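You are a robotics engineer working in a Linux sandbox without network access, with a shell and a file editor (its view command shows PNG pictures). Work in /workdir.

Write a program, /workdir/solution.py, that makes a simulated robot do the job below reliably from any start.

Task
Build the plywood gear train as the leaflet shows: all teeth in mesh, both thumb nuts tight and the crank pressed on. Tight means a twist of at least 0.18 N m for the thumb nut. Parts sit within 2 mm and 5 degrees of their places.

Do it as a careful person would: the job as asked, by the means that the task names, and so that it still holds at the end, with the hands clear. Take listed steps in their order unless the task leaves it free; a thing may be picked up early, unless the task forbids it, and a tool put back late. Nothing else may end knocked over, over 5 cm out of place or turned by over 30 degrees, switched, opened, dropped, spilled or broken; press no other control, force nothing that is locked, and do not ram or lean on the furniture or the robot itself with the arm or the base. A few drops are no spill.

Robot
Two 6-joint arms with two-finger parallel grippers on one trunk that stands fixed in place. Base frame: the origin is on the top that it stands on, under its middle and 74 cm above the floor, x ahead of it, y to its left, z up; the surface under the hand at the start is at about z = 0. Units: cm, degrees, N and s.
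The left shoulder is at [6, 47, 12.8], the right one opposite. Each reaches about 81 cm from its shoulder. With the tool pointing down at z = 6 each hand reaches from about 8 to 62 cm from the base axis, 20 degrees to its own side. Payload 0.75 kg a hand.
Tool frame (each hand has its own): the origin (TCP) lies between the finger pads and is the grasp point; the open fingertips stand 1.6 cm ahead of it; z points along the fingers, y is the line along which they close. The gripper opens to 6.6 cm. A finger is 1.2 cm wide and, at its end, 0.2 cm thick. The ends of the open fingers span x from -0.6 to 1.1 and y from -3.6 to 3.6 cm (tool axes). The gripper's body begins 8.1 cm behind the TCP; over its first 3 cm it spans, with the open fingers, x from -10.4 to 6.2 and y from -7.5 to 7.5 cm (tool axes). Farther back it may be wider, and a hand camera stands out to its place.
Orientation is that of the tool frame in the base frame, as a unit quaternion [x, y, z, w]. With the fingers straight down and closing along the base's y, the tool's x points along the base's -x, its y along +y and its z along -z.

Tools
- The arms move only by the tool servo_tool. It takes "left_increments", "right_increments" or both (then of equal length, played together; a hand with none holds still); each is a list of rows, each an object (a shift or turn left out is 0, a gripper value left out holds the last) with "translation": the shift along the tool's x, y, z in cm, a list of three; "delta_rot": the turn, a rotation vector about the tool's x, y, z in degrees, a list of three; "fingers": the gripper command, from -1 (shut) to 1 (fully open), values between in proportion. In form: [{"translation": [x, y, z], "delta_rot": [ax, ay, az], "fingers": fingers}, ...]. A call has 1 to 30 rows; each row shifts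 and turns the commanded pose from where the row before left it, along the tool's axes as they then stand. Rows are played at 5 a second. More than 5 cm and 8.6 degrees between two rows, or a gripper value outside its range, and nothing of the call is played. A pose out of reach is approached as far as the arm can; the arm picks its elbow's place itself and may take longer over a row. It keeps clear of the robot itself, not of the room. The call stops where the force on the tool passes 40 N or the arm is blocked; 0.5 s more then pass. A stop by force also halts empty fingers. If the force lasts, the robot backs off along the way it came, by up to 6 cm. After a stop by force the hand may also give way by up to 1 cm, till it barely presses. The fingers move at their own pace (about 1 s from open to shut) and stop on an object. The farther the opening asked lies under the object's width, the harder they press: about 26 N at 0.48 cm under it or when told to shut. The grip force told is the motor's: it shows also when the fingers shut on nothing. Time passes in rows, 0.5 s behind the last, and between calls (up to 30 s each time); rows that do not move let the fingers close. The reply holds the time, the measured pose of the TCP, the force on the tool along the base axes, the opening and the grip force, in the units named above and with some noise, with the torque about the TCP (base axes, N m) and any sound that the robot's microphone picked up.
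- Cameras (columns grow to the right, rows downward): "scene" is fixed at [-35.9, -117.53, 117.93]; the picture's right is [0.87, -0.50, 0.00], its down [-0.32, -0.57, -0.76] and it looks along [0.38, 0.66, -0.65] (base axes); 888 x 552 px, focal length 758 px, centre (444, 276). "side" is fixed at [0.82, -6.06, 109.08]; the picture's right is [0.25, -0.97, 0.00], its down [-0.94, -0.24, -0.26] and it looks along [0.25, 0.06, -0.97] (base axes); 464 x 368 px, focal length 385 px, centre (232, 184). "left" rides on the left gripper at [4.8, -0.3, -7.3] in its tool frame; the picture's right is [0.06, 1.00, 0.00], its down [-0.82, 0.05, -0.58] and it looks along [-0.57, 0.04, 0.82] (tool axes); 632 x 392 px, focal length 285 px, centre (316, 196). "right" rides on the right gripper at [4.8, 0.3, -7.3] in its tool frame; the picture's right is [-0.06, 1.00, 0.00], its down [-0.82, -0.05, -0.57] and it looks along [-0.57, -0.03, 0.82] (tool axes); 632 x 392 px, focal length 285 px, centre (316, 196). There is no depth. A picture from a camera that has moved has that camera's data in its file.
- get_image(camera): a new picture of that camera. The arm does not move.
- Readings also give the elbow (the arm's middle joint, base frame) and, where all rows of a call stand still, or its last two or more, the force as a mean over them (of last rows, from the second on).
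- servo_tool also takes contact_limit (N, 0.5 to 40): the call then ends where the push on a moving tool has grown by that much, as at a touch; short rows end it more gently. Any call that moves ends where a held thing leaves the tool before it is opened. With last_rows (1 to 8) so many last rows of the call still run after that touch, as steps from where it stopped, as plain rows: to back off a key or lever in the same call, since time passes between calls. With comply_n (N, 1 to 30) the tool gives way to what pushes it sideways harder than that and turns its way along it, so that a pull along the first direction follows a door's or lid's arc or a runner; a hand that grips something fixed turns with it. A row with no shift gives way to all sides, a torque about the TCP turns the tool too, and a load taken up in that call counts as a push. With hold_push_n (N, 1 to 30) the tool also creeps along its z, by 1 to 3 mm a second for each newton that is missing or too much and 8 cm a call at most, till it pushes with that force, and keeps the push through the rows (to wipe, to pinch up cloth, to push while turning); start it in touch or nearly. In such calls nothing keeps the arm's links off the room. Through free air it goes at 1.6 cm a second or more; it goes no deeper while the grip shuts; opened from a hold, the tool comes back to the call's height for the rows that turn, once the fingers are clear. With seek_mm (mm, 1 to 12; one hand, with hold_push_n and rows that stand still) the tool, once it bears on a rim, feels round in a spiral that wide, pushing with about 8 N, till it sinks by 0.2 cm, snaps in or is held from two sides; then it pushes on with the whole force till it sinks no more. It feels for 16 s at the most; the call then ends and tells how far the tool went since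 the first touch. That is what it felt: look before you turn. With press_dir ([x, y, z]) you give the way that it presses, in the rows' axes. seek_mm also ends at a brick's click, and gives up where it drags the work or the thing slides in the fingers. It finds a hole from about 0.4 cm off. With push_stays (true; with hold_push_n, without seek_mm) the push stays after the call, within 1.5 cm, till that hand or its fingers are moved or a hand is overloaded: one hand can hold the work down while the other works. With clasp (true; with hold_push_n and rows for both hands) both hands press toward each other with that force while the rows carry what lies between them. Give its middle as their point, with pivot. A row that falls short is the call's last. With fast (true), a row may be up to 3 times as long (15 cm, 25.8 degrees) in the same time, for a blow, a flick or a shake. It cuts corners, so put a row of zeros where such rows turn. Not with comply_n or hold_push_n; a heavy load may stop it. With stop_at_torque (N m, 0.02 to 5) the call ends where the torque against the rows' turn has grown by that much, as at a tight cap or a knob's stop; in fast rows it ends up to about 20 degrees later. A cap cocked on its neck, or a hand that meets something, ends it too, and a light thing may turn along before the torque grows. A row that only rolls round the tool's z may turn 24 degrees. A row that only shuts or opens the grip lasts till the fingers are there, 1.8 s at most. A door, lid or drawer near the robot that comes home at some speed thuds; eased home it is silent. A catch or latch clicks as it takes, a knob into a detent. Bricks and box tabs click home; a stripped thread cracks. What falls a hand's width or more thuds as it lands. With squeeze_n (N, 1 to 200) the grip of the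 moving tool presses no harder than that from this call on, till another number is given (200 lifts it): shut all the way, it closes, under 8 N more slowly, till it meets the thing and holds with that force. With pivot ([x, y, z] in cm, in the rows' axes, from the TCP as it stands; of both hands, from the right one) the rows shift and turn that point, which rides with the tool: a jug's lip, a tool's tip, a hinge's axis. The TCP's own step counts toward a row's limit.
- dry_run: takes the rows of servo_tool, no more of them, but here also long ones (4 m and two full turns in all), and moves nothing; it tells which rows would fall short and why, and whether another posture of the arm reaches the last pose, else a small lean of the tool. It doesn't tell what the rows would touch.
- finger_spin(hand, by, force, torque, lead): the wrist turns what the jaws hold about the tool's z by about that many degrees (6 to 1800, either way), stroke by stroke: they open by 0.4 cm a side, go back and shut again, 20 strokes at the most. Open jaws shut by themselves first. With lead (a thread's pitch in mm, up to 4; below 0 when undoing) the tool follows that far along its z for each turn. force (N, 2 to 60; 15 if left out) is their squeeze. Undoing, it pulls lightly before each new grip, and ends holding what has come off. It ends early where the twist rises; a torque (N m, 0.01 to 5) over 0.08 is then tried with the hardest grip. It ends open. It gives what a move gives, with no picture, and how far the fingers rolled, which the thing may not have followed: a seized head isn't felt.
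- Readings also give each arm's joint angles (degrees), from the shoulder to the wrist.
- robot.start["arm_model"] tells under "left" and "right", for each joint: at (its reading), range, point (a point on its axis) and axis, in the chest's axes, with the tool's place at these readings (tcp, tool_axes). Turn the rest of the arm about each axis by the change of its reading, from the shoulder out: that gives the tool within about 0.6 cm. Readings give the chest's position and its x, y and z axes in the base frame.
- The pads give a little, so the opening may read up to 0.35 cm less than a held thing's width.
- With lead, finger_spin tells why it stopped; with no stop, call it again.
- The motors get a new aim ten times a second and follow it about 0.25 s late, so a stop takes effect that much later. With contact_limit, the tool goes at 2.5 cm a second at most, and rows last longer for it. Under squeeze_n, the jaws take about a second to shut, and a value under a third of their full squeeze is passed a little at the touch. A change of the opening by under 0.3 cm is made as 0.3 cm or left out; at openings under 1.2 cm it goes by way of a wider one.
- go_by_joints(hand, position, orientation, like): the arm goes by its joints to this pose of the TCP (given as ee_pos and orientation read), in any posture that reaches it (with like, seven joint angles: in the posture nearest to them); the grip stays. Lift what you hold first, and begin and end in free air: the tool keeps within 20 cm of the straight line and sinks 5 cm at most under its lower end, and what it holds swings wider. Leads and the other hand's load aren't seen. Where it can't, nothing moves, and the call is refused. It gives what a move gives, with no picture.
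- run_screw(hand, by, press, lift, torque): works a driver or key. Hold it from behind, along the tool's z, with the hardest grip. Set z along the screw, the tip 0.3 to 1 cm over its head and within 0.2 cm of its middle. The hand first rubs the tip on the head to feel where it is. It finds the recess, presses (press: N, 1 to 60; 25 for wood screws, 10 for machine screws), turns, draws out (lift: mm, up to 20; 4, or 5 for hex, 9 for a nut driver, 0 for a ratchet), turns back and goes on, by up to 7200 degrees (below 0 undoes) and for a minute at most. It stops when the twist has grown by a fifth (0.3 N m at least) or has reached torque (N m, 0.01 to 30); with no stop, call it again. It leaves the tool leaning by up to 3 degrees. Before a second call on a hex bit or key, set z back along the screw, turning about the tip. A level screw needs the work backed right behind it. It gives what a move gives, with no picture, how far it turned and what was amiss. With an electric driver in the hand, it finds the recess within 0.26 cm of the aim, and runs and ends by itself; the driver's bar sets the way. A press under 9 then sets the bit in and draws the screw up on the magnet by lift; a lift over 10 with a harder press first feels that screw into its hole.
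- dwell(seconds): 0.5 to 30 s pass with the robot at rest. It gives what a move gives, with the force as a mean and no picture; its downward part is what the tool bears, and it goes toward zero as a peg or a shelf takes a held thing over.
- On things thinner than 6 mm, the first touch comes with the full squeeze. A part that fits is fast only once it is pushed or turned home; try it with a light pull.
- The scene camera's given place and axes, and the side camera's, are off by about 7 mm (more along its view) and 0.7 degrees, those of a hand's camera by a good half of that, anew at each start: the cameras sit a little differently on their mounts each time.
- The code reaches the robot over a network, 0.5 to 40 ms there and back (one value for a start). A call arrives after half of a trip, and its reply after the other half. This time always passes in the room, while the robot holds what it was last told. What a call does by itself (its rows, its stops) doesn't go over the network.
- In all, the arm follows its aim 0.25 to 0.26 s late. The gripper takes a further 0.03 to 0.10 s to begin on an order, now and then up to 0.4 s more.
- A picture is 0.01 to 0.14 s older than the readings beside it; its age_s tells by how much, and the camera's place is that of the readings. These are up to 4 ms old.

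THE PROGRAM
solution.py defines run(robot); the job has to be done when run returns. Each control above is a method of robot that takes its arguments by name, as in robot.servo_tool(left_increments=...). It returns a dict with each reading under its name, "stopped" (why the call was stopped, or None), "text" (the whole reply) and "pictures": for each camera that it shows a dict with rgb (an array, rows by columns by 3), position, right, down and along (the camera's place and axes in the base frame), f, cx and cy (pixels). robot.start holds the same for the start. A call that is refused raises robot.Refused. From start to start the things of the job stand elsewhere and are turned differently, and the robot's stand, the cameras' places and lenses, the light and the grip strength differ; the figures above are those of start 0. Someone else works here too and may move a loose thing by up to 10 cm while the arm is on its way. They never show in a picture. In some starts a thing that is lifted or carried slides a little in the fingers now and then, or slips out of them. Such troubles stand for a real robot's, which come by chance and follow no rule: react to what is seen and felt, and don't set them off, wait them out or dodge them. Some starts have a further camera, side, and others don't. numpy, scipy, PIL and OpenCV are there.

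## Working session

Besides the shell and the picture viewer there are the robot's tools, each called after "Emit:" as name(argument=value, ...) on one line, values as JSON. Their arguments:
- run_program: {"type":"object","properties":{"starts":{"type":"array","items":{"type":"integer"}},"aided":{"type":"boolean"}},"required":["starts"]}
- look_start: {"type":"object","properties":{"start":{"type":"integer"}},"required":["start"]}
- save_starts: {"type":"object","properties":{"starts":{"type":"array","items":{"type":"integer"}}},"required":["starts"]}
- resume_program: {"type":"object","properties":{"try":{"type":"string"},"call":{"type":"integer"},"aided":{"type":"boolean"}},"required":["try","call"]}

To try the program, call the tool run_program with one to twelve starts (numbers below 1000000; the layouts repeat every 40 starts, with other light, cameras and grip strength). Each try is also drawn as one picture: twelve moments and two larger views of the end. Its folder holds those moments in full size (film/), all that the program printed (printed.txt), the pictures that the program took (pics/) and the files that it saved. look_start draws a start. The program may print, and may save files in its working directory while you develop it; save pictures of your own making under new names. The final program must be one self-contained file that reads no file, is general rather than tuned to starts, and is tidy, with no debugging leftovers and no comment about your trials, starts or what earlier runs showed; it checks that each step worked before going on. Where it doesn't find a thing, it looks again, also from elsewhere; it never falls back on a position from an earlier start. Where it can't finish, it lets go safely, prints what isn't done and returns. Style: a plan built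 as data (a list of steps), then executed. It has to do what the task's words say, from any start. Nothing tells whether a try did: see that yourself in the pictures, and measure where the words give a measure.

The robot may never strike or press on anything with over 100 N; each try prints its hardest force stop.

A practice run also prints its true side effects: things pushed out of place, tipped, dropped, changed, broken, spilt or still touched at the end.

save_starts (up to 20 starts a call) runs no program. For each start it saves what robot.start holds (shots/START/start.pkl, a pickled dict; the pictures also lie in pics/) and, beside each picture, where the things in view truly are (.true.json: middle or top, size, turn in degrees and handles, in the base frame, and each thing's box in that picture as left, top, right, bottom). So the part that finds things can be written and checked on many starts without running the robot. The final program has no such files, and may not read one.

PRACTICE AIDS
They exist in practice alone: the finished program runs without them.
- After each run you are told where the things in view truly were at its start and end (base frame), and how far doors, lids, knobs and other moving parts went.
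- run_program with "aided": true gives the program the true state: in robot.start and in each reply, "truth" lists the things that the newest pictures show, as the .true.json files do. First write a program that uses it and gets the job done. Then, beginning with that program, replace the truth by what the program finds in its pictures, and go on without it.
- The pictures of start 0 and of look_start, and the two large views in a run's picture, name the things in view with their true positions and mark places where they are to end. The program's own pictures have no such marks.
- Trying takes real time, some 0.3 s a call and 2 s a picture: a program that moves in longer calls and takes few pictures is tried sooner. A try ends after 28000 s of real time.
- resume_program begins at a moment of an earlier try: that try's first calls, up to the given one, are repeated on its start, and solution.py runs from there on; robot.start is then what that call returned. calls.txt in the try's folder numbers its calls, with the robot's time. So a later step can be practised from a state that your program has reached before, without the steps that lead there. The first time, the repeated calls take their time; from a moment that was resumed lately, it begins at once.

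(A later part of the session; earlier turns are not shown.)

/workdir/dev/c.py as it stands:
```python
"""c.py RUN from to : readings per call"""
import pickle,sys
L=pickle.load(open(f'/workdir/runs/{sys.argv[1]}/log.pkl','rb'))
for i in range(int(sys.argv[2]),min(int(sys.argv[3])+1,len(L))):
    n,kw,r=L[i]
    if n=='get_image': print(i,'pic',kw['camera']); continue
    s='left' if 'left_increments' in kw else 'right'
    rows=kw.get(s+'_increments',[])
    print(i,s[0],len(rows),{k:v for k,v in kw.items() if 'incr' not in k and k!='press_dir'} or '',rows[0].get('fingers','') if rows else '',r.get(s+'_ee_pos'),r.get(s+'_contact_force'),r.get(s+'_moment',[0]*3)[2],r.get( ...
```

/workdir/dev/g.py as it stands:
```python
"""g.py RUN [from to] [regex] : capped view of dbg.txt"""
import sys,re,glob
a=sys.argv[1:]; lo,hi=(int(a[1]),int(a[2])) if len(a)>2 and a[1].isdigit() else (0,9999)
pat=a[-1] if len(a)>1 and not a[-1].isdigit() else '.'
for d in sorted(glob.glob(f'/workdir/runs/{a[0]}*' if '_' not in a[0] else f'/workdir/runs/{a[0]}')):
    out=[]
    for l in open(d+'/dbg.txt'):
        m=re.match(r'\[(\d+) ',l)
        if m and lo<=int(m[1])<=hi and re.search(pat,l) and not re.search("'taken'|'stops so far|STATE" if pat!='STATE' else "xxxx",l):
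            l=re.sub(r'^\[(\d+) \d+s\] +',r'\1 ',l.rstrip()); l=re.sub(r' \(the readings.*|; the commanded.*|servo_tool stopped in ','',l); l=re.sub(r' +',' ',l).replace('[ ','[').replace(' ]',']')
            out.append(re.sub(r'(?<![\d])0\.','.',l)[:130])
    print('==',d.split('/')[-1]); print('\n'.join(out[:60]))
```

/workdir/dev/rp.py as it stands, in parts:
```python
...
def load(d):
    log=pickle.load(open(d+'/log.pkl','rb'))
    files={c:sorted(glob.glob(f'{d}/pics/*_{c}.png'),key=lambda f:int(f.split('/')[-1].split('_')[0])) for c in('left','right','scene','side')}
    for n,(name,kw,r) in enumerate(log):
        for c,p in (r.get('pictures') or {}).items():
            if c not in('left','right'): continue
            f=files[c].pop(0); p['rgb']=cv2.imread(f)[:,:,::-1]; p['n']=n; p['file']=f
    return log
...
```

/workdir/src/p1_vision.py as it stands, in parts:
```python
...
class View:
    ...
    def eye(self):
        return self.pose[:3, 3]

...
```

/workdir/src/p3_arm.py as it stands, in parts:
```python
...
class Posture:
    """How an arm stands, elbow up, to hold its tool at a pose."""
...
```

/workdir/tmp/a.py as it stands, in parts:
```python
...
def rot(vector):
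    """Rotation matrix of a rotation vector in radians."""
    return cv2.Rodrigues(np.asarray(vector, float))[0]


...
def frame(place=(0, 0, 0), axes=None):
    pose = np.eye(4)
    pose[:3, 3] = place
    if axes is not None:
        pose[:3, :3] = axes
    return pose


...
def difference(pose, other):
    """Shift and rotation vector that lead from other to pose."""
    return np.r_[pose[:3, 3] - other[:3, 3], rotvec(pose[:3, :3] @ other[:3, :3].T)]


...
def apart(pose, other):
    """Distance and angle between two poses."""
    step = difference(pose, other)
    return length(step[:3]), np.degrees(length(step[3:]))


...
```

Emit:
run_program(starts=[7,8,12,13,14,16])

```text
start 7: the program ran to its end; ended at 759 s after 460 calls; force stops 0; side effects: none; picture: runs/023_start7/film.png
truly, at the start (base frame, cm): short spacer middle [44.6, 17.3, 0.6], turned -83.0 degrees; tall spacer middle [33.8, 30.7, 1.1], turned -144.0 degrees; black pillar middle [29.7, -19.6, 2.1], turned -45.0 degrees; black pillar middle [45.5, 2.1, 2.1], turned -99.0 degrees; blue gear middle [46.2, 45.6, 2.2], turned 8.0 degrees; yellow gear middle [25.1, 36.8, 0.9], turned -107.0 degrees; green gear middle [1.1, 30.9, 0.9], turned 81.0 degrees; red gear middle [49.5, -14.8, 0.9], turned -23.0 degrees; gear bridge middle [39.2, 9.2, 1.7], turned -96.0 degrees; thumb nut middle [11.8, -35.7, 0.7], turned -114.0 degrees; thumb nut middle [30.6, -33.0, 0.7], turned -44.0 degrees; orange crank middle [14.3, -26.1, 1.0], turned 31.0 degrees; bridge rest middle [39.2, 9.2, 0.7], turned -96.0 degrees; leaflet middle [61.5, 17.7, 13.3], turned -93.0 degrees
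truly, at the end (base frame, cm): tall spacer middle [30.0, 3.9, 2.9], turned 180.0 degrees; black pillar middle [29.9, -1.2, 3.9], turned -8.0 degrees; black pillar middle [30.0, 21.2, 3.9], turned -98.0 degrees; blue gear middle [24.1, 12.1, 4.0], turned 0.0 degrees; yellow gear middle [30.0, 15.5, 2.7], turned -156.0 degrees; green gear middle [30.0, 9.5, 3.8], turned 78.0 degrees; red gear middle [30.0, 3.9, 4.9], turned -33.0 degrees; gear bridge middle [30.0, 10.0, 6.2], turned -90.0 degrees; thumb nut middle [30.0, -1.2, 7.2], turned 170.0 degrees; thumb nut middle [30.0, 21.2, 7.2], turned -5.0 degrees; orange crank middle [14.3, -26.1, 1.0], turned 31.0 degrees
Stopped, because no way was found to bring the crank. Not done: mount the crank on the shaft; press the crank on the shaft
4 troubles

start 8: the program ran to its end; ended at 838 s after 509 calls; force stops 0; side effects: none; picture: runs/023_start8/film.png
truly, at the start (base frame, cm): short spacer middle [13.0, 0.6, 0.6], turned 52.0 degrees; tall spacer middle [39.4, 19.8, 1.1], turned -117.0 degrees; black pillar middle [18.9, -32.0, 2.1], turned -133.0 degrees; black pillar middle [16.4, 5.6, 2.1], turned 81.0 degrees; blue gear middle [28.7, 29.6, 2.2], turned 33.0 degrees; yellow gear middle [9.5, 16.5, 0.9], turned 44.0 degrees; green gear middle [27.5, 43.8, 0.9], turned -134.0 degrees; red gear middle [34.9, -20.3, 0.9], turned -108.0 degrees; gear bridge middle [41.0, -0.8, 1.7], turned -95.0 degrees; thumb nut middle [22.4, -12.2, 0.7], turned 128.0 degrees; thumb nut middle [4.0, -31.6, 0.7], turned 52.0 degrees; orange crank middle [33.2, -10.6, 1.0], turned -70.0 degrees; bridge rest middle [41.0, -0.8, 0.7], turned -95.0 degrees; leaflet middle [62.6, 21.8, 13.3],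 turned -101.0 degrees
truly, at the end (base frame, cm): short spacer middle [30.0, 9.5, 2.4], turned 89.0 degrees; tall spacer middle [30.0, 3.9, 2.9], turned -115.0 degrees; black pillar middle [30.0, -1.2, 3.9], turned -72.0 degrees; black pillar middle [30.0, 21.2, 3.9], turned 81.0 degrees; blue gear middle [24.1, 12.1, 4.0], turned 40.0 degrees; yellow gear middle [30.0, 15.5, 2.7], turned 49.0 degrees; green gear middle [30.0, 9.5, 3.8], turned -169.0 degrees; red gear middle [30.0, 3.9, 4.9], turned -76.0 degrees; gear bridge middle [30.0, 10.0, 6.2], turned -90.0 degrees; thumb nut middle [30.0, 21.2, 7.2], turned 147.0 degrees; thumb nut middle [30.0, -1.2, 7.2], turned 56.0 degrees; orange crank middle [24.1, 10.9, 6.3], turned -90.0 degrees; leaflet middle [62.6, 21.8, 13.3], turned -101.0 degrees
0 troubles

start 12: the program ran to its end; ended at 817 s after 491 calls; force stops 0; side effects: none; picture: runs/023_start12/film.png
truly, at the start (base frame, cm): short spacer middle [52.5, 6.0, 0.6], turned 145.0 degrees; tall spacer middle [20.2, 3.6, 1.1], turned 34.0 degrees; black pillar middle [9.6, -28.1, 2.1], turned 38.0 degrees; black pillar middle [47.4, -33.8, 2.1], turned -95.0 degrees; blue gear middle [32.2, 39.0, 2.2], turned -170.0 degrees; yellow gear middle [17.8, 18.9, 0.9], turned 152.0 degrees; green gear middle [37.9, 23.2, 0.9], turned -157.0 degrees; red gear middle [34.6, -30.9, 0.9], turned 138.0 degrees; gear bridge middle [45.2, 3.2, 1.7], turned -90.0 degrees; thumb nut middle [34.8, -44.3, 0.7], turned 112.0 degrees; thumb nut middle [13.2, -7.7, 0.7], turned 106.0 degrees; orange crank middle [17.8, -28.4, 1.0], turned -34.0 degrees; bridge rest middle [45.2, 3.2, 0.7], turned -90.0 degrees; leaflet middle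 [66.4, -6.0, 13.3], turned -89.0 degrees
truly, at the end (base frame, cm): short spacer middle [35.0, -5.5, 2.4], turned 108.0 degrees; tall spacer middle [35.0, -11.1, 2.9], turned 23.0 degrees; black pillar middle [35.0, 6.2, 3.9], turned 133.0 degrees; black pillar middle [35.0, -16.2, 3.9], turned -34.0 degrees; blue gear middle [29.1, -2.9, 4.0], turned -179.0 degrees; yellow gear middle [35.0, 0.5, 2.7], turned 132.0 degrees; green gear middle [35.0, -5.5, 3.8], turned -102.0 degrees; red gear middle [35.0, -11.1, 4.9], turned 167.0 degrees; gear bridge middle [35.0, -5.0, 6.2], turned -90.0 degrees; thumb nut middle [35.0, -16.2, 7.2], turned -117.0 degrees; thumb nut middle [35.0, 6.2, 7.2], turned 105.0 degrees; orange crank middle [29.1, -4.0, 6.3], turned -92.0 degrees
2 troubles

start 13: the program ran to its end; ended at 902 s after 539 calls; force stops 0; side effects: none; picture: runs/023_start13/film.png
truly, at the start (base frame, cm): short spacer middle [6.8, 24.9, 0.6], turned -26.0 degrees; tall spacer middle [43.8, 19.5, 1.1], turned 60.0 degrees; black pillar middle [34.3, -33.5, 2.1], turned -52.0 degrees; black pillar middle [37.8, -45.8, 2.1], turned -26.0 degrees; blue gear middle [18.6, 26.6, 2.2], turned 54.0 degrees; yellow gear middle [31.9, 20.4, 0.9], turned 70.0 degrees; green gear middle [31.1, 35.9, 0.9], turned 148.0 degrees; red gear middle [49.0, -30.3, 0.9], turned -113.0 degrees; gear bridge middle [50.2, -7.2, 1.7], turned -75.0 degrees; thumb nut middle [26.1, -44.7, 0.7], turned 85.0 degrees; thumb nut middle [14.0, -26.6, 0.7], turned -87.0 degrees; orange crank middle [22.1, -23.7, 1.0], turned 48.0 degrees; bridge rest middle [50.2, -7.2, 0.7], turned -75.0 degrees; leaflet middle [70.1, -4.9, 13.3], turned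 -88.0 degrees
truly, at the end (base frame, cm): short spacer middle [35.0, -5.5, 2.4], turned 1.0 degrees; black pillar middle [35.0, 6.2, 3.9], turned -29.0 degrees; black pillar middle [35.0, -16.2, 3.9], turned 47.0 degrees; blue gear middle [29.1, -2.9, 4.0], turned 10.0 degrees; yellow gear middle [35.0, 0.5, 2.7], turned 72.0 degrees; green gear middle [35.0, -5.5, 3.8], turned 127.0 degrees; red gear middle [35.0, -11.1, 4.9], turned -79.0 degrees; gear bridge middle [35.0, -5.0, 6.2], turned -90.0 degrees; thumb nut middle [35.0, -16.2, 7.2], turned -152.0 degrees; thumb nut middle [35.0, 6.2, 7.2], turned -72.0 degrees; orange crank middle [29.1, -4.0, 6.3], turned -91.0 degrees
2 troubles

start 14: the program ran to its end; ended at 976 s after 604 calls; force stops 0; side effects: none; picture: runs/023_start14/film.png
truly, at the start (base frame, cm): short spacer middle [15.8, 3.3, 0.6], turned 48.0 degrees; tall spacer middle [20.2, 16.5, 1.1], turned 139.0 degrees; black pillar middle [26.9, -20.0, 2.1], turned -141.0 degrees; black pillar middle [31.5, -16.3, 2.1], turned -129.0 degrees; blue gear middle [4.5, 18.5, 2.2], turned 35.0 degrees; yellow gear middle [45.1, 26.0, 0.9], turned -1.0 degrees; green gear middle [28.9, 43.6, 0.9], turned -130.0 degrees; red gear middle [42.5, -24.3, 0.9], turned 86.0 degrees; gear bridge middle [46.0, -5.6, 1.7], turned -93.0 degrees; thumb nut middle [16.8, 11.5, 0.7], turned -3.0 degrees; thumb nut middle [21.4, -16.0, 0.7], turned 25.0 degrees; orange crank middle [35.2, -35.6, 1.0], turned -15.0 degrees
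truly, at the end (base frame, cm): short spacer middle [35.0, 4.5, 2.4], turned 48.0 degrees; tall spacer middle [35.0, -1.1, 2.9], turned 140.0 degrees; black pillar middle [35.1, -6.2, 3.9], turned -165.0 degrees; black pillar middle [35.0, 16.2, 3.9], turned -142.0 degrees; blue gear middle [29.1, 7.1, 4.0], turned 27.0 degrees; yellow gear middle [35.0, 10.5, 2.7], turned -13.0 degrees; green gear middle [35.0, 4.5, 3.8], turned -156.0 degrees; red gear middle [35.0, -1.1, 4.9], turned 96.0 degrees; gear bridge middle [35.0, 5.0, 6.2], turned -90.0 degrees; thumb nut middle [35.0, 16.2, 7.2], turned 11.0 degrees; thumb nut middle [35.0, -6.2, 7.2], turned 37.0 degrees; orange crank middle [29.1, 6.0, 6.3], turned -90.0 degrees
3 troubles

start 16: the program ran to its end; ended at 1120 s after 700 calls; force stops 0; side effects: none; picture: runs/023_start16/film.png
truly, at the start (base frame, cm): short spacer middle [17.2, -1.3, 0.6], turned -133.0 degrees; tall spacer middle [9.6, 0.2, 1.1], turned 169.0 degrees; black pillar middle [15.8, 4.3, 2.1], turned -69.0 degrees; black pillar middle [33.1, -27.9, 2.1], turned 25.0 degrees; blue gear middle [8.5, 16.6, 2.2], turned 121.0 degrees; yellow gear middle [28.5, 48.9, 0.9], turned -75.0 degrees; green gear middle [24.8, 34.6, 0.9], turned -143.0 degrees; red gear middle [8.2, -11.2, 0.9], turned -82.0 degrees; gear bridge middle [42.6, -1.4, 1.7], turned -97.0 degrees; thumb nut middle [43.4, -22.0, 0.7], turned -36.0 degrees; thumb nut middle [19.3, -30.2, 0.7], turned 171.0 degrees; orange crank middle [24.5, -20.1, 1.0], turned 161.0 degrees; bridge rest middle [42.6, -1.4, 0.7], turned -97.0 degrees; leaflet middle [58.6, -1.6, 13.3], turned -90.0 degrees
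truly, at the end (base frame, cm): short spacer middle [30.0, 4.5, 2.4], turned -145.0 degrees; tall spacer middle [30.0, -1.1, 2.9], turned -143.0 degrees; black pillar middle [30.0, 16.1, 3.8], turned -69.0 degrees; black pillar middle [29.9, -6.2, 3.9], turned 69.0 degrees; blue gear middle [24.1, 7.1, 4.0], turned 141.0 degrees; yellow gear middle [30.0, 10.5, 2.7], turned -109.0 degrees; green gear middle [30.0, 4.5, 3.8], turned -161.0 degrees; red gear middle [30.0, -1.1, 4.9], turned 0.0 degrees; gear bridge middle [30.0, 5.0, 6.2], turned -90.0 degrees; thumb nut middle [30.0, 16.2, 7.1], turned -45.0 degrees; thumb nut middle [30.0, -6.2, 7.2], turned -158.0 degrees; orange crank middle [24.1, 5.9, 6.3], turned -89.0 degrees
5 troubles
```

```bash
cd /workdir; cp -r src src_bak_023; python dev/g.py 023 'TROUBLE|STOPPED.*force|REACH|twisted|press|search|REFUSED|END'
```

```text
== 023_start12
248 TROUBLE the hand did not get hold of the thumb nut
336 twisted .29 .11865038914137037
344 TROUBLE the thumb nut is no longer where it was
420 twisted .26 .050732488366431405
488 press 15 [-.5 .25 1.19] [-.5 -.2 16.8] 1.62 snap
491 END cpu 48
== 023_start13
65 TROUBLE the tall spacer is no longer where it was
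390 twisted .3 .08611745897414794
482 twisted .31 .0958373145608544
485 TROUBLE no way was found to bring the crank
535 press 15 [-.12 .08 1.32] [-1.7 -2.3 17.8] 1.66
536 press 22 [-.13 .09 1.29] [-4.8 -5.3 23.1] 1.7 snap
539 END cpu 53
== 023_start14
222 TROUBLE the green gear does not go down
302 TROUBLE the pillar is no longer where it was
473 twisted .32 .10532208520048805
546 twisted .34 .07131475435690185
549 TROUBLE no way was found to bring the crank
600 press 15 [.03 .04 1.27] [-2.7 4.2 17.1] 1.59
601 press 22 [-. -. 1.19] [-.2 2.6 25.2] 1.61 snap
604 END cpu 55
== 023_start16
107 TROUBLE the blue gear is no longer where it was
112 search ['blue gear']
114 search ['blue gear']
116 search ['blue gear']
120 TROUBLE the blue gear is no longer where it was
276 TROUBLE the red gear is not in the hand as it should be
446 TROUBLE the thumb nut is no longer where it was
537 twisted .29 .09245950325452393
622 twisted .3 .09600386729783385
640 TROUBLE no way was found to bring the crank
696 press 15 [-.01 -.03 1.25] [-1.7 .7 17.6] 1.55
697 press 22 [-.05 -.03 1.17] [-3.5 4.3 23.9] 1.55 snap
700 END cpu 72
== 023_start7
341 twisted .32 .08436185557980769
443 twisted .25 .09660094552137219
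446 TROUBLE no way was found to bring the crank
450 TROUBLE no way was found to bring the crank
454 TROUBLE no way was found to bring the crank
458 TROUBLE no way was found to bring the crank
460 END cpu 44
== 023_start8
362 twisted .33 .1164829049524545
453 twisted .37 .11448365098709781
505 press 15 [.11 -.03 1.24] [-2. 1.5 16.1] 1.59
506 press 22 [.1 -.01 1.17] [-3. 4.6 24.7] 1.64 snap
509 END cpu 46
```

View /workdir/runs/023_start14/film.png

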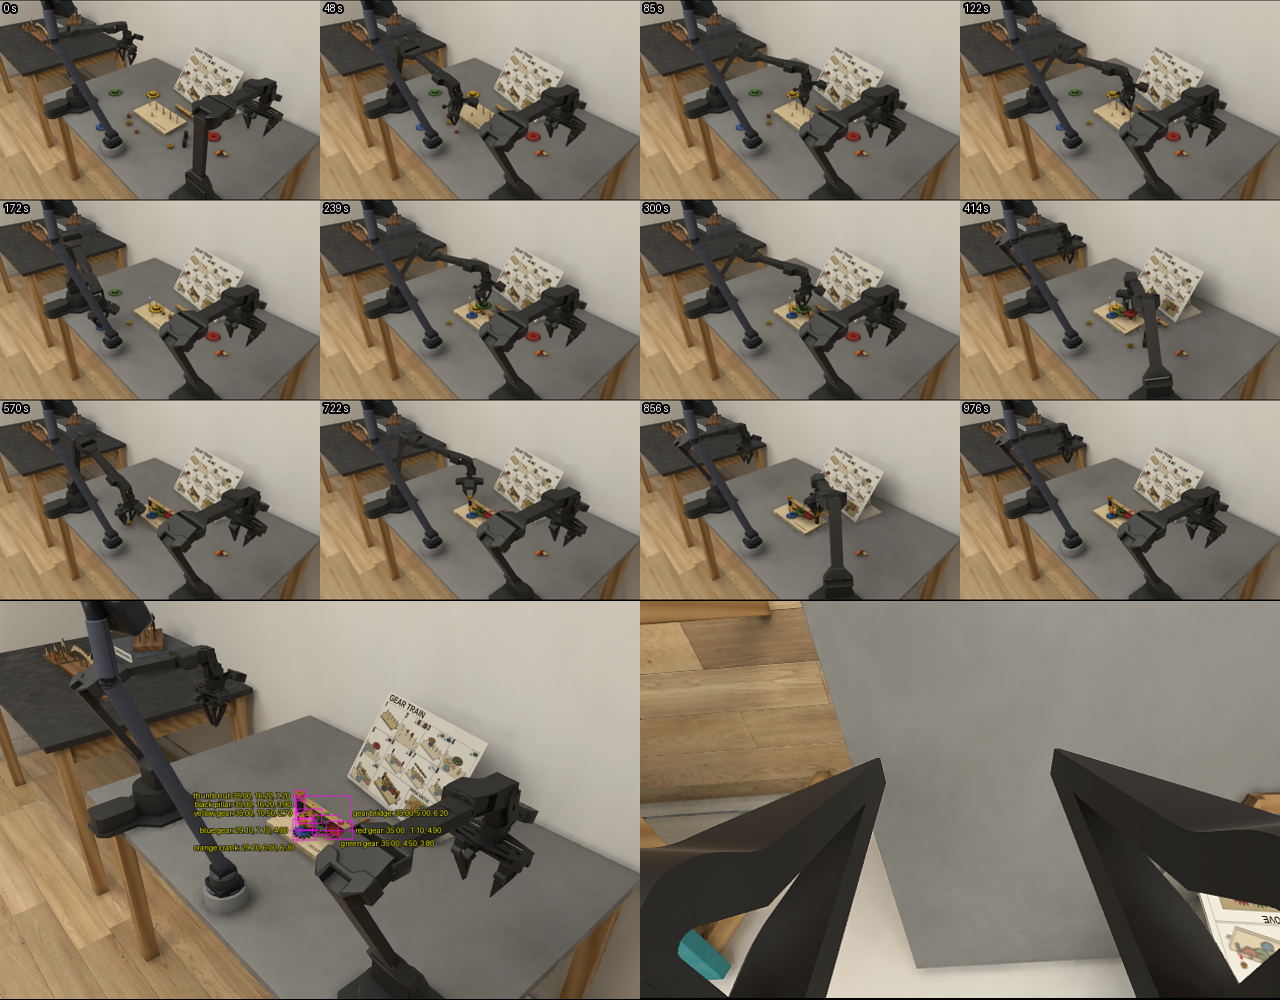

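```bash
cd /workdir; cat > dev/st.py <<'E'
"""st.py RUN [call] : states"""
import pickle,sys,numpy as np
np.set_printoptions(precision=1,suppress=True,linewidth=200)
S=pickle.load(open(f'/workdir/runs/{sys.argv[1]}/states.pkl','rb'))
if len(sys.argv)<3:
    print([(k,pickle.loads(v)['label'][:28]) for k,v in S.items()])
else:
    s=pickle.loads(S[int(sys.argv[2])]); print(s['label'],'plate',s['plate'][:3,3],'leaflet',s['leaflet'][:3,3] if s['leaflet'] is not None else None)
    for key in ('loose','noted'):
        for n,p,t in s[key]:
            if len(sys.argv)<4 or sys.argv[3] in n: print(key,n,p[:3,3],'z',p[:3,2].round(2),'x',p[:3,0].round(2),round(t,2))
E
for r in 7:443 13:482 14:546 16:622; do python dev/g.py 023_start${r%:*} ${r#*:} 9999 STATE | head -4; done
```

```text
== 023_start7
446 STATE 446 mount mount the crank on the shaft
450 STATE 450 mount mount the crank on the shaft
454 STATE 454 mount mount the crank on the shaft
== 023_start13
485 STATE 485 mount mount the crank on the shaft
490 STATE 490 mount mount the crank on the shaft
502 STATE 502 mount mount the crank on the shaft
== 023_start14
549 STATE 549 mount mount the crank on the shaft
554 STATE 554 mount mount the crank on the shaft
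568 STATE 568 mount mount the crank on the shaft
== 023_start16
625 STATE 625 mount mount the crank on the shaft
640 STATE 640 mount mount the crank on the shaft
644 STATE 644 mount mount the crank on the shaft
```

```bash
cd /workdir; for a in "7 446" "7 454" "13 485" "13 490" "13 502" "14 549" "14 554" "14 568" "16 625" "16 640" "16 644"; do set -- $a; echo "-- $a"; python dev/st.py 023_start$1 $2 crank | grep -v noted; done; cat dev/pl3.py
```

```text
-- 7 446
mount mount the crank on the shaft plate [30.4  9.4  1.8] leaflet [53.1 18.7  0. ]
loose crank [ 13.2 -25.8   1. ] z [ 0.5 -0.8 -0. ] x [ 0.8  0.5 -0.1] 0.47
-- 7 454
mount mount the crank on the shaft plate [30.4  9.4  1.8] leaflet [53.1 18.7  0. ]
loose crank [ 13.2 -25.8   1. ] z [ 0.5 -0.8 -0. ] x [ 0.8  0.5 -0.1] 0.33
-- 13 485
mount mount the crank on the shaft plate [35.  -5.3  1.8] leaflet [60.8 -4.8  0. ]
loose crank [ 20.3 -23.3   0.9] z [ 0.8 -0.7 -0. ] x [ 0.7  0.7 -0.1] 0.35
-- 13 490
mount mount the crank on the shaft plate [35.  -5.3  1.8] leaflet [60.8 -4.8  0. ]
loose crank [ 20.1 -23.3   1.1] z [ 0.7 -0.7 -0. ] x [ 0.7  0.7 -0.1] 0.39
-- 13 502
mount mount the crank on the shaft plate [35.  -5.3  1.8] leaflet [60.8 -4.8  0. ]
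loose crank [14.1 -9.1  0. ] z [0. 0. 1.] x [ 1. -0.  0.] 1.0
-- 14 549
mount mount the crank on the shaft plate [35.1  4.8  1.8] leaflet [57.   3.7  0. ]
loose crank [ 34.6 -33.4   0.9] z [-0.3 -1.   0. ] x [ 0.9 -0.3 -0.1] 0.33
-- 14 554
mount mount the crank on the shaft plate [35.1  4.8  1.8] leaflet [57.   3.7  0. ]
loose crank [ 34.5 -33.5   1.2] z [-0.3 -1.   0. ] x [ 1.  -0.3 -0.1] 0.48
-- 14 568
mount mount the crank on the shaft plate [35.1  4.8  1.8] leaflet [57.   3.7  0. ]
loose crank [14.1 -0.1  0. ] z [0. 0. 1.] x [-0.3 -1.   0. ] 1.0
-- 16 625
mount mount the crank on the shaft plate [30.   4.9  1.8] leaflet [49.5 -1.5  0. ]
loose crank [ 24.8 -21.7   1. ] z [0.5 0.9 0. ] x [-0.9  0.5 -0.1] 0.4
-- 16 640
mount mount the crank on the shaft plate [30.   4.9  1.8] leaflet [49.5 -1.5  0. ]
loose crank [10.9  6.2  1. ] z [ 0.6 -0.8 -0. ] x [ 0.8  0.5 -0.1] 1.0
-- 16 644
mount mount the crank on the shaft plate [30.   4.9  1.8] leaflet [49.5 -1.5  0. ]
loose crank [11.2  5.9  1.1] z [ 0.6 -0.8  0. ] x [ 0.8  0.5 -0.1] 0.63
from pl1 import *
for s in map(int,sys.argv[1:]) if sys.argv[1:] else range(40):
    arms=[Arm(R,h) for h in('left','right')]; B=bench(s); t0=time.time()
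    part=[p for p in B.loose if p.kind.name=='crank'][0]; B.loose=[part]
    for name,peg,z in PL[:-1]: B.mounted.append(Part(KINDS[name],B.plate@frame((*PEGS[peg][:2],z))))
    goals=[spun(B.plate@frame((*PEGS['shaft'][:2],3.05)),-90)]; o=''
    for hop in range(5):
        T=plan_transfer(arms,part,goals,(0,10),B.obstacles(part))
        if T is None: o+='NONE!!!!'; break
        o+=f'{T.arm.side[0]}{T.tilt}w{T.pinch.width}({T.cost:.0f})'
        if T.goals is goals: break
        if len(T.goals)>1:
            k=cheapest(T.arm,[g@inv(T.hold) for g in T.goals],T.pinch.opening,B.obstacles(part),[carry(T.hold,part.kind.points)],margin=0)[1]
            part.pose=levelled(shifted(T.goals[k],-Z*T.goals[k][2,3]))
        else: part.pose=T.goals[0]
        o+=f'>{part.pose[:2,3].round().astype(int)}'
    print(s,o,f'{time.time()-t0:.0f}s',flush=True)
```

```bash
cd /workdir; python dev/g.py 023_start12 232 262 ; python dev/c.py 023_start12 238 250; python dev/g.py 023_start12 338 356
```

```text
== 023_start12
233 sink .02 [-.03 -.09] [-2.2 1.7 2.2]
234 sink -.3 [.02 .06] [9.3 -16.1 -.6]
236 sink -.19 [-.01 .03] [-4.9 5.7 1.]
239 locate 336 .55 [-.02 .02 -.02 -.12 .04 .14] [-.18 -.17 .15]
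239 inspect 201 .98 [-.02 .12 .05 .13 -.01 .19]
239 transfer mount the thumb nut on the left stud left 0 2.6 True
241 refit 76 1.0 [-.07 -.22 .25 .04 .1 1.97] [13.1 -7.63 .09]
243 refit 76 1.0 [.04 -. .06 .24 .51 -.03] [13.14 -7.63 .15]
243 settle .202 [.19 .01 -.05 .29 -.38 .42]
244 settle .305 [.21 .18 -.17 .45 -.05 .34]
245 settle .358 [.15 .29 -.16 .85 .04 .26]
246 settle .299 [.16 .24 -.03 .38 .02 .18]
247 closed 4.29 2.75
248 TROUBLE the hand did not get hold of the thumb nut
252 locate 102 .84 [-.06 .12 .12 .08 .23 .41] [-.56 .68 .63]
252 transfer mount the thumb nut on the left stud left 0 2.3 True
254 locate 291 .72 [-.17 .09 -.05 .24 -.06 -.23] [-.32]
254 refit 74 .97 [.01 .11 -.06 .09 .05 17.12] [13.03 -7.39 .07]
256 refit 76 1.0 [.08 -.06 .04 .25 .16 4.26] [13.11 -7.46 .11]
256 settle .136 [.13 -.01 .05 -.23 -.14 -3.99]
257 settle .261 [-.03 .19 -.28 .33 .34 -.12]
258 settle .084 [.05 -.06 .07 -.02 .21 .35]
259 closed 2.66 2.75
262 hold 73 .89 [-.04 . -.11 .07 -.11 -.32]
262 locate 466 .76 [-.01 -.04 .08 .31 .21 -.11] [.83 .39 -.18]
238 l 3   [35.6, -4.54, 11.76] [0.8, -0.9, -5.5] -0.09 3.78 0.0  
239 pic left
240 l 9  0.28787878787878785 [13.42, -7.22, 8.15] [0.0, -1.5, 3.2] -0.02 4.29 0.1  
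241 pic left
242 l 6   [13.68, -7.14, 2.48] [-0.3, -1.6, 3.2] 0.04 4.29 0.0  
243 pic left
244 l 9   [13.7, -6.97, 2.37] [1.8, -16.2, -1.9] 0.09 4.29 0.1  
245 l 3   [13.63, -6.86, 2.38] [0.2, -4.7, -3.5] 0.1 4.29 0.1  
246 l 4   [13.65, -6.91, 2.51] [1.8, -8.1, -3.1] 0.11 4.29 0.1  
247 l 5   [13.71, -7.31, 3.03] [0.6, 1.7, -4.0] -0.07 4.29 0.0  
248 l 1  0.28787878787878785 [13.72, -7.35, 3.08] [0.8, 2.7, -3.9] -0.09 4.29 0.0  
249 l 3   [13.71, -7.36, 3.11] [0.0, 0.8, -3.7] -0.13 4.29 0.1  
250 l 1  0.603030303030303 [13.68, -7.41, 3.14] [0.5, -4.5, -2.5] 0.12 5.28 0.1  
== 023_start12
339 locate 159 .73 [-.02 . -.03 -.07 -.12 -.07] []
339 inspect 90 .94 [-.02 .01 . -.04 .3 -5.28]
339 transfer mount the thumb nut on the right stud right 0 .3 True
342 refit 34 1.0 [.25 .01 -.15 .02 .19 -4.24] [34.84 -44.18 -.05]
344 refit 0 .0 [. . . . . .] [34.84 -44.18 -.05]
344 TROUBLE the thumb nut is no longer where it was
349 transfer mount the thumb nut on the right stud right 0 2.9 True
351 refit 76 1.0 [.07 -.04 .16 .11 .18 2.39] [34.84 -44.16 -.04]
353 refit 76 1.0 [-.03 .01 .05 .11 .52 .31] [34.81 -44.15 .02]
353 settle .093 [.03 .05 -.12 .07 .14 -.3]
354 closed 2.69 2.75
```

```bash
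cd /workdir; python dev/g.py 023_start14 165 262 'transfer|sink|TROUBLE|hold|inspect|locate|seek|HEARD|STOP'; cat dev/ov.py
```

```text
== 023_start14
165 sink .65 [.11 -.17] [9.4 -13.3 .1]
166 sink .5 [.09 -.11] [8.9 -12.7 .5]
167 sink -.06 [.03 -.05] [.1 .8 3.5]
169 hold 172 .77 [. -. -. -.01 -.06 .03]
169 locate 287 .9 [.02 -.02 -.03 -.09 -.01 -.] [-.14 .32]
171 sink .85 [.05 -.05] [.7 -.6 4.6]
172 sink .77 [.05 -.08] [4.6 -7.3 1.8]
173 sink .69 [.03 -.09] [6.2 -8.5 1.6]
177 hold 176 .79 [-. . . . -.04 -.]
177 locate 315 .89 [.01 .02 -.01 -.07 .03 -.04] []
179 hold 173 .77 [-. -. -. .07 . .]
179 locate 304 .88 [-.01 .01 .01 -. .03 -.03] [.2]
180 sink .62 [.05 -.09] [6.1 -9.7 2.]
181 sink .67 [.06 -.08] [2. -4.3 .3]
182 sink .64 [.05 -.09] [4.8 -8.2 1.3]
186 hold 175 .78 [. . -. -.02 -.05 -.]
186 locate 318 .88 [.01 -.03 -.01 -.14 .13 -.09] [-1.01 .22]
188 hold 175 .78 [-. -. . -.04 .05 -.01]
188 locate 292 .9 [.01 -. -.02 .02 -.04 -.09] [-.17]
192 sink 1.22 [.03 -.08] [4.5 -4.8 3.3]
193 sink 1.21 [.03 -.08] [3.5 -6.1 2.8]
194 sink 1.23 [.04 -.09] [3.7 -4.7 2.1]
198 hold 172 .77 [. . -. .01 .05 .]
198 locate 286 .9 [. -.01 -.01 -.03 .06 -.03] []
200 hold 174 .78 [. . -. -.03 . -.01]
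200 locate 282 .9 [.01 . .01 -.02 .03 .05] []
204 sink 1.54 [.04 -.11] [4.2 -6.7 3.2]
205 sink 1.57 [.04 -.1] [4.4 -6.2 2.8]
206 sink 1.46 [.03 -.07] [2.9 -6.2 2.2]
210 hold 176 .79 [-. -. . .06 -. .01]
210 locate 273 .89 [. -. -. -.02 .05 -.11] []
212 hold 175 .78 [-. . -. -.08 -.03 -.]
212 locate 300 .87 [.01 -.01 -.01 .04 .06 -.14] []
216 sink 1.34 [.04 -.06] [6. -7.9 2.9]
217 sink 1.42 [.03 -.08] [4.8 -8.5 2.1]
218 sink 1.57 [.04 -.07] [4.7 -5.9 2.2]
222 hold 175 .78 [-. -. -. .03 . .]
222 locate 277 .89 [-.01 -.01 -.01 .03 .01 -.02] []
222 TROUBLE the green gear does not go down
226 hold 185 .82 [-. . . .05 .03 -.]
226 locate 63 .86 [-.18 -.01 .09 .55 -.11 -.08] [-.55]
231 locate 573 .82 [.09 -.02 -.04 -. -.02 .15] [.53]
231 transfer mount the green gear on the middle axle left 0 .3 True
233 locate 148 .9 [-.09 -.09 .12 .41 .22 .25] [.3]
243 hold 176 .78 [-.11 .05 .19 -.16 -4.23 3.01]
243 locate 135 .95 [-. . .02 .16 -.05 .17] [.92 -.3]
245 hold 181 .79 [-. -. . .03 .03 .01]
245 locate 166 .9 [.02 . .02 .01 .04 .18] [-.13]
251 sink .42 [-.26 .24] [-6.9 9.6 4.1]
252 sink -.18 [.02 .01] [1.6 -2.1 4.1]
254 hold 177 .78 [. -. -.01 .07 -.03 .05]
254 locate 170 .86 [-.02 -. -.01 -.01 -.05 .15] [-.21 .31]
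255 sink .39 [.02 .] [1.8 -1.7 3.4]
256 sink -.26 [.01 .01] [2.4 -2.7 7.6]
259 locate 394 .67 [-.03 .01 -. -.12 .1 .06] [-.38 .21]
259 inspect 164 .74 [.01 -.01 -.11 .01 -.02 .03]
259 transfer mount the red gear on the right axle right 0 1.3 True
"""ov.py RUN call call ... [--crop] : pictures with the fits drawn in"""
from rp import *
d=sys.argv[1]; d=d if '/' in d else '/workdir/runs/'+d
log=load(d); ov=pickle.load(open(d+'/ov.pkl','rb')); args=sys.argv[2:]
opt={a.split('=')[0]:eval(a.split('=')[1]) for a in args if '=' in a}
ns=[n for a in args if '=' not in a for n in (range(int(a.split('-')[0]),int(a.split('-')[1])+1) if '-' in a else [int(a)]) if n<len(log) and log[n][0]=='get_image']
s=opt.get('s',1); x,y,w,h=opt.get('crop',(0,0,632,392)); ims=[]
for n in ns:
    p=list(log[n][2]['pictures'].values())[0]; im=cv2.resize(np.ascontiguousarray(p['rgb'][:,:,::-1]),None,fx=s,fy=s,interpolation=cv2.INTER_CUBIC)
    for tag,px,hit in ov.get(n,[]) if opt.get('d',1) else []:
        for q,k in zip(px,hit): cv2.circle(im,tuple(np.round(((q+.5)*s-.5)*8).astype(int)),7,((255,255,0) if tag=='locate' else (0,255,0)) if k else (255,0,255),-1,cv2.LINE_AA,3)
    ims.append(im[int(y*s):int((y+h)*s),int(x*s):int((x+w)*s)])
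cv2.imwrite('/workdir/tmp/m.png',montage(ims,opt.get('c',max(1,int(1600//(w*s)))),1,ns))
```

```bash
cd /workdir/dev; python g.py 023_start14 148 172; python c.py 023_start14 160 194; python ov.py 023_start14 169 177 222 254 s=1.25 c=2
```

```text
== 023_start14
148 hold 186 .83 [. . -. -.01 .01 .]
148 locate 181 .9 [-.03 -.05 .01 .14 -.16 -.] [-.52 .15]
148 settle .299 [.23 -.07 .54 .02 -.1 .06]
149 settle .177 [.12 -.05 .36 -.07 -.04 .05]
150 settle .227 [.12 -.11 .41 -.48 -.04 .06]
151 settle .194 [.11 -.09 .32 -.48 -.04 .06]
152 settle .231 [.14 -.11 .32 -.64 -.07 .06]
154 sink .41 [.07 -.01] [-4.2 5.9 .6]
155 sink .25 [.16 -.14] [1.5 -1.3 3.2]
156 sink .17 [.12 -.12] [7.8 -12.1 3.]
157 hold 183 .81 [-. . -. .03 -.04 .01]
157 locate 207 .9 [. -.01 . .07 .05 -.] []
159 hold 181 .8 [. . -. -.06 -.03 -.02]
159 locate 167 .89 [. -.04 .01 .08 -.13 .06] []
159 settle .459 [.31 -.2 .79 .01 -.33 -.06]
160 settle .229 [.11 -.1 .49 -.25 -.29 -.07]
161 settle .259 [.12 -.14 .45 -.47 -.41 -.07]
162 settle .137 [.02 -.12 .01 -.15 .06 -.08]
163 settle .156 [-.09 .06 -.06 .73 .57 -.08]
165 sink .65 [.11 -.17] [9.4 -13.3 .1]
166 sink .5 [.09 -.11] [8.9 -12.7 .5]
167 sink -.06 [.03 -.05] [.1 .8 3.5]
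169 hold 172 .77 [. -. -. -.01 -.06 .03]
169 locate 287 .9 [.02 -.02 -.03 -.09 -.01 -.] [-.14 .32]
169 settle .16 [.03 -.07 .43 .17 .05 -.26]
170 settle .06 [.01 -.05 .12 .36 .34 -.1]
171 sink .85 [.05 -.05] [.7 -.6 4.6]
172 sink .77 [.05 -.08] [4.6 -7.3 1.8]
160 l 6   [35.36, 4.78, 10.25] [10.1, -12.6, 0.6] -0.1 4.35 32.6  
161 l 5   [35.37, 4.74, 10.2] [8.2, -12.4, 1.2] -0.02 4.35 32.3  
162 l 9   [35.27, 4.75, 9.77] [-2.3, 4.1, 0.6] -0.02 4.35 32.7  
163 l 2   [35.15, 4.93, 9.71] [-8.5, 10.9, -1.4] -0.02 4.35 32.6  
164 l 8   [35.33, 4.77, 9.82] [8.2, -10.4, -0.8] -0.03 4.35 32.6  
165 l 7   [35.35, 4.71, 9.66] [9.4, -13.3, 0.1] -0.01 4.35 32.3  
166 l 7   [35.32, 4.77, 9.51] [8.9, -12.7, 0.5] -0.05 4.35 32.6  
167 l 11   [35.28, 4.81, 8.95] [0.1, 0.8, 3.5] -0.04 4.35 32.4  
168 l 5   [35.28, 4.79, 6.89] [-1.3, 0.9, 5.2] 0.02 4.35 32.2  
169 pic left
170 l 6   [35.25, 4.81, 6.58] [-4.0, 5.4, 1.1] -0.12 4.35 32.4  
171 l 7   [35.3, 4.79, 6.56] [0.7, -0.6, 4.6] -0.07 4.35 32.5  
172 l 12   [35.3, 4.77, 6.48] [4.6, -7.3, 1.8] 0.1 4.35 32.6  
173 l 8   [35.28, 4.76, 6.4] [6.2, -8.5, 1.6] 0.13 4.35 32.9  
174 l 6   [35.26, 4.75, 6.4] [1.7, -1.9, -2.0] 0.14 4.35 32.9  
175 l 11   [35.31, 4.77, 6.41] [3.4, -4.7, 0.5] -0.11 4.35 32.9  
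176 l 6   [35.28, 4.76, 6.39] [2.1, -3.1, -1.4] 0.11 4.35 32.9  
177 pic left
178 l 1   [35.28, 4.83, 6.44] [-1.7, 0.8, -5.5] 0.08 4.35 32.8  
179 pic left
180 l 4   [35.3, 4.77, 6.33] [6.1, -9.7, 2.0] 0.1 4.35 32.3  
181 l 6   [35.31, 4.78, 6.38] [2.0, -4.3, 0.3] 0.03 4.35 32.4  
182 l 8   [35.3, 4.77, 6.35] [4.8, -8.2, 1.3] 0.11 4.35 32.9  
183 l 6   [35.28, 4.8, 6.24] [4.4, -7.6, 0.4] 0.07 4.35 32.2  
184 l 11   [35.3, 4.86, 6.11] [-3.2, 3.0, -3.1] -0.09 4.35 32.4  
185 l 6   [35.29, 4.82, 6.13] [3.1, -6.1, -1.4] 0.16 4.35 32.6  
186 pic left
187 l 1   [35.28, 4.78, 6.82] [-4.2, 6.7, -5.4] -0.13 4.35 32.7  
188 pic left
189 l 4   [35.3, 4.77, 7.02] [3.5, -3.4, 1.2] -0.08 4.35 32.1  
190 l 6   [35.29, 4.77, 7.03] [4.0, -5.3, 1.8] 0.15 4.35 32.8  
191 l 6   [35.27, 4.77, 6.95] [4.9, -8.4, 1.6] 0.08 4.35 32.1  
192 l 7   [35.27, 4.77, 6.93] [4.5, -4.8, 3.3] -0.07 4.35 32.7  
193 l 7   [35.27, 4.77, 6.92] [3.5, -6.1, 2.8] -0.02 4.35 33.2  
194 l 7   [35.27, 4.77, 6.94] [3.7, -4.7, 2.1] 0.14 4.35 33.1  
```

View /workdir/tmp/m.png

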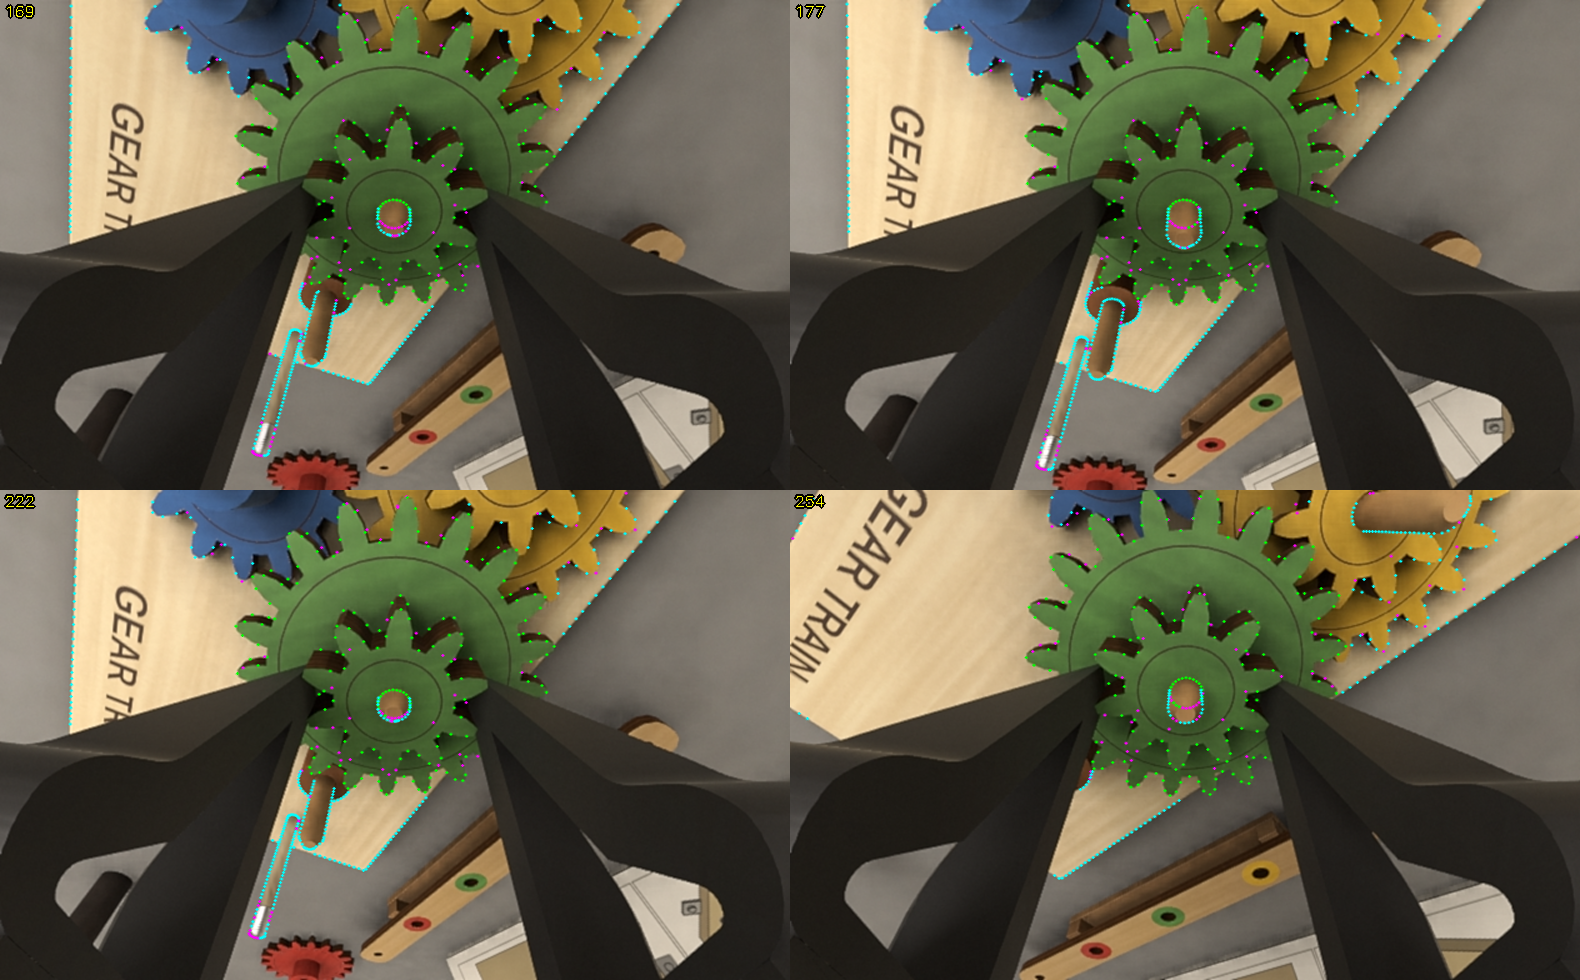

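```bash
cd /workdir/dev; cat > lag.py <<'E'
"""joint torques from the force reading against the dead-reckoned lag, call to call"""
import sys,pickle,numpy as np
sys.path.insert(0,'/workdir/src')
from p3_arm import *
np.set_printoptions(precision=2,suppress=True,linewidth=200)
def series(run):
    L=pickle.load(open(f'/workdir/runs/{run}/log.pkl','rb')); out=[]; last={}
    for i,(n,kw,r) in enumerate(L):
        if n!='servo_tool' or 'refused' in r: continue
        s='left' if 'left_increments' in kw else 'right'; sh=np.array([6,47 if s=='left' else -47,12.8])
        P=frame(r[s+'_ee_pos'],Rotation.from_quat(r[s+'_orientation']).as_matrix()); J=Posture(sh,P).jacobian
        tau=J.T@np.r_[np.array(r[s+'_contact_force'])/100,r[s+'_moment']]
        T=np.eye(4)
        for row in kw[s+'_increments']: T=T@frame(row.get('translation',(0,0,0)),rot(np.radians(row.get('delta_rot',(0,0,0)))))
        if s in last:
            P0,tau0=last[s]
            if apart(P,P0)[0]<3 and apart(P,P0)[1]<8 and len(kw)==1 and not r['stopped']:
                out.append((i,np.degrees(np.linalg.solve(J,difference(P0@T,P))),tau-tau0,tau,r['text']))
        last[s]=P,tau
    return out
if __name__=='__main__':
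    S=series(sys.argv[1]); A=np.array([s[1] for s in S]); B=np.array([s[2] for s in S])
    k=np.array([np.median((B[:,j]/A[:,j])[np.abs(A[:,j])>0.25]) for j in range(6)]); print('Nm/deg',k.round(3),len(S))
    print('mad',np.median(np.abs(B/k-A),0))
    for i,a,b,t,text in S:
        if int(sys.argv[2])<=i<=int(sys.argv[3]): print(i,'lag',t/k,'miss',b/k-a)
E
python lag.py 023_start14 158 196; python - <<'E'
import pickle
L=pickle.load(open('/workdir/runs/023_start14/log.pkl','rb'))
print(L[172][2]['text'])
E
```

```text
Nm/deg [-0.64 -1.05 -4.32 -0.03 -0.5  -0.16] 368
mad [0.37 0.61 0.25 3.44 1.04 0.28]
158 lag [ 0.08 -2.14 -0.2   1.92  1.01  0.03] miss [-0.02 -3.47 -0.43 -2.84 -4.54  0.26]
160 lag [-0.72  0.6   0.91 -7.42  6.26 -0.6 ] miss [-0.82  2.49  0.73 -9.21  5.08 -0.64]
161 lag [ 0.31  0.84  0.87  0.94  5.71 -0.1 ] miss [ 1.01  0.04  0.04  8.32 -0.77  0.5 ]
162 lag [-0.32  0.09 -0.24 -5.   -2.03 -0.1 ] miss [-0.66 -2.15 -0.76 -6.13 -7.94  0.02]
163 lag [ 0.65 -0.99 -0.84  3.44 -5.29 -0.14] miss [ 0.95 -0.71 -0.81  8.29 -2.74 -0.11]
164 lag [-0.6  -0.12  0.65 -2.37  5.07 -0.18] miss [-1.27  2.46  0.74 -5.72 10.79  0.02]
165 lag [-0.1   0.42  0.89  1.95  6.27 -0.05] miss [0.52 0.45 0.41 4.35 0.9  0.1 ]
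166 lag [ 0.02  0.64  0.89  2.69  6.   -0.3 ] miss [ 0.11 -0.04  0.42  0.77 -0.55 -0.25]
167 lag [-0.37  1.51  0.16 -2.64 -0.64 -0.22] miss [-0.41 -0.51 -0.8  -5.29 -6.45  0.07]
168 lag [ 0.41  2.23  0.2   3.27 -1.12  0.16] miss [ 0.74  0.62 -0.14  5.97  0.03  0.48]
170 lag [ 0.35  0.07 -0.36 -2.37 -2.86 -0.71] miss [-0.03 -1.84 -0.6  -5.83 -1.93 -0.4 ]
171 lag [-0.08  2.07  0.31  0.92 -0.18 -0.41] miss [-0.45  2.06  0.22  3.36  3.24 -0.06]
172 lag [0.15 1.21 0.61 5.71 3.04 0.63] miss [0.2  0.27 0.12 4.92 3.31 0.59]
173 lag [-0.4   1.2   0.71  3.33  3.74  0.82] miss [-0.6   0.11  0.26 -2.39  0.52  0.23]
174 lag [-0.47 -0.98 -0.01  1.74  0.72  0.87] miss [-0.09 -2.26 -0.58 -1.59 -3.17 -0.27]
176 lag [-0.14 -0.6   0.1   2.28  1.22  0.69] miss [-0.24 -0.98 -0.18  1.11 -0.67  0.57]
178 lag [ 0.63 -2.67 -0.44  2.73 -0.34  0.49] miss [ 0.53 -2.03  0.47  0.22 -2.49  0.17]
180 lag [0.26 1.48 0.8  5.32 4.14 0.66] miss [-0.34  4.06  0.38  2.61  5.21  0.02]
181 lag [0.6  0.2  0.25 4.   1.37 0.24] miss [ 0.36 -1.31 -0.87 -1.35 -2.35 -0.46]
182 lag [0.41 0.98 0.62 6.96 3.28 0.73] miss [-0.17  0.78  0.47  2.88  1.75  0.77]
183 lag [0.46 0.51 0.52 5.73 3.01 0.48] miss [ 0.05 -0.55  0.25 -1.24 -0.62 -0.55]
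185 lag [ 0.5  -0.34  0.31  9.83  2.54  0.99] miss [-0.44  1.32  0.69  7.66  3.96  0.45]
187 lag [-0.09 -2.99 -0.82 -2.36 -2.9  -0.83] miss [ -0.33  -2.65  -0.07 -12.11  -5.51  -0.88]
189 lag [-0.63  0.61  0.31 -2.53  1.39 -0.48] miss [-0.56  3.67 -0.4  -0.09  5.17  0.  ]
190 lag [-0.45  0.97  0.46  2.8   2.07  0.95] miss [ 0.17  0.39 -0.15  5.35  0.69  1.14]
191 lag [0.48 1.08 0.64 6.72 3.35 0.52] miss [ 0.89  0.06  0.46  3.94  0.97 -0.35]
192 lag [-0.66  1.68  0.55 -3.27  1.95 -0.41] miss [ -1.14   0.61  -0.37 -10.23  -1.07  -0.53]
193 lag [ 0.51  1.41  0.53  6.3   2.03 -0.09] miss [ 1.17 -0.27 -0.03  9.54  0.09 -0.23]
194 lag [-0.51  1.07  0.43 -0.07  1.76  0.9 ] miss [-1.04 -0.43  0.02 -6.33 -0.39  1.08]
195 lag [0.21 1.28 0.48 2.77 1.79 0.8 ] miss [ 0.73  0.21  0.19  2.8  -0.11 -0.38]
time_s: 254.1
left_ee_pos: [35.3, 4.77, 6.48]
left_orientation: [0.549, 0.836, -0.005, -0.021]
left_contact_force: [4.6, -7.3, 1.8]
left_moment: [0.12, 0.16, 0.1]
left_width: 4.35
left_grip_force: 32.6
left_joint angles: [54.7, 37.1, 0.0, 65.8, 1.4, 79.2, -12.2]
left_elbow: [19.19, 28.31, 33.09]
right_ee_pos: [27.78, -46.9, 21.71]
right_orientation: [-0.001, 1.0, 0.007, -0.003]
right_contact_force: [0.6, 0.2, 0.0]
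right_moment: [0.03, 0.0, 0.0]
right_width: 6.6
right_grip_force: 0.0
right_joint angles: [-0.5, -26.6, 0.0, 117.8, 0.8, 89.1, -0.6]
right_elbow: [-2.1, -46.9, 42.3]
left joints allow a turn about the tool's z of: [160.0, -180.0]
chest position: [-0.0, 0.0, 12.81]
chest axes: [[1.0, 0.0, 0.0], [0.0, 1.0, 0.0], [0.0, 0.0, 1.0]]
```

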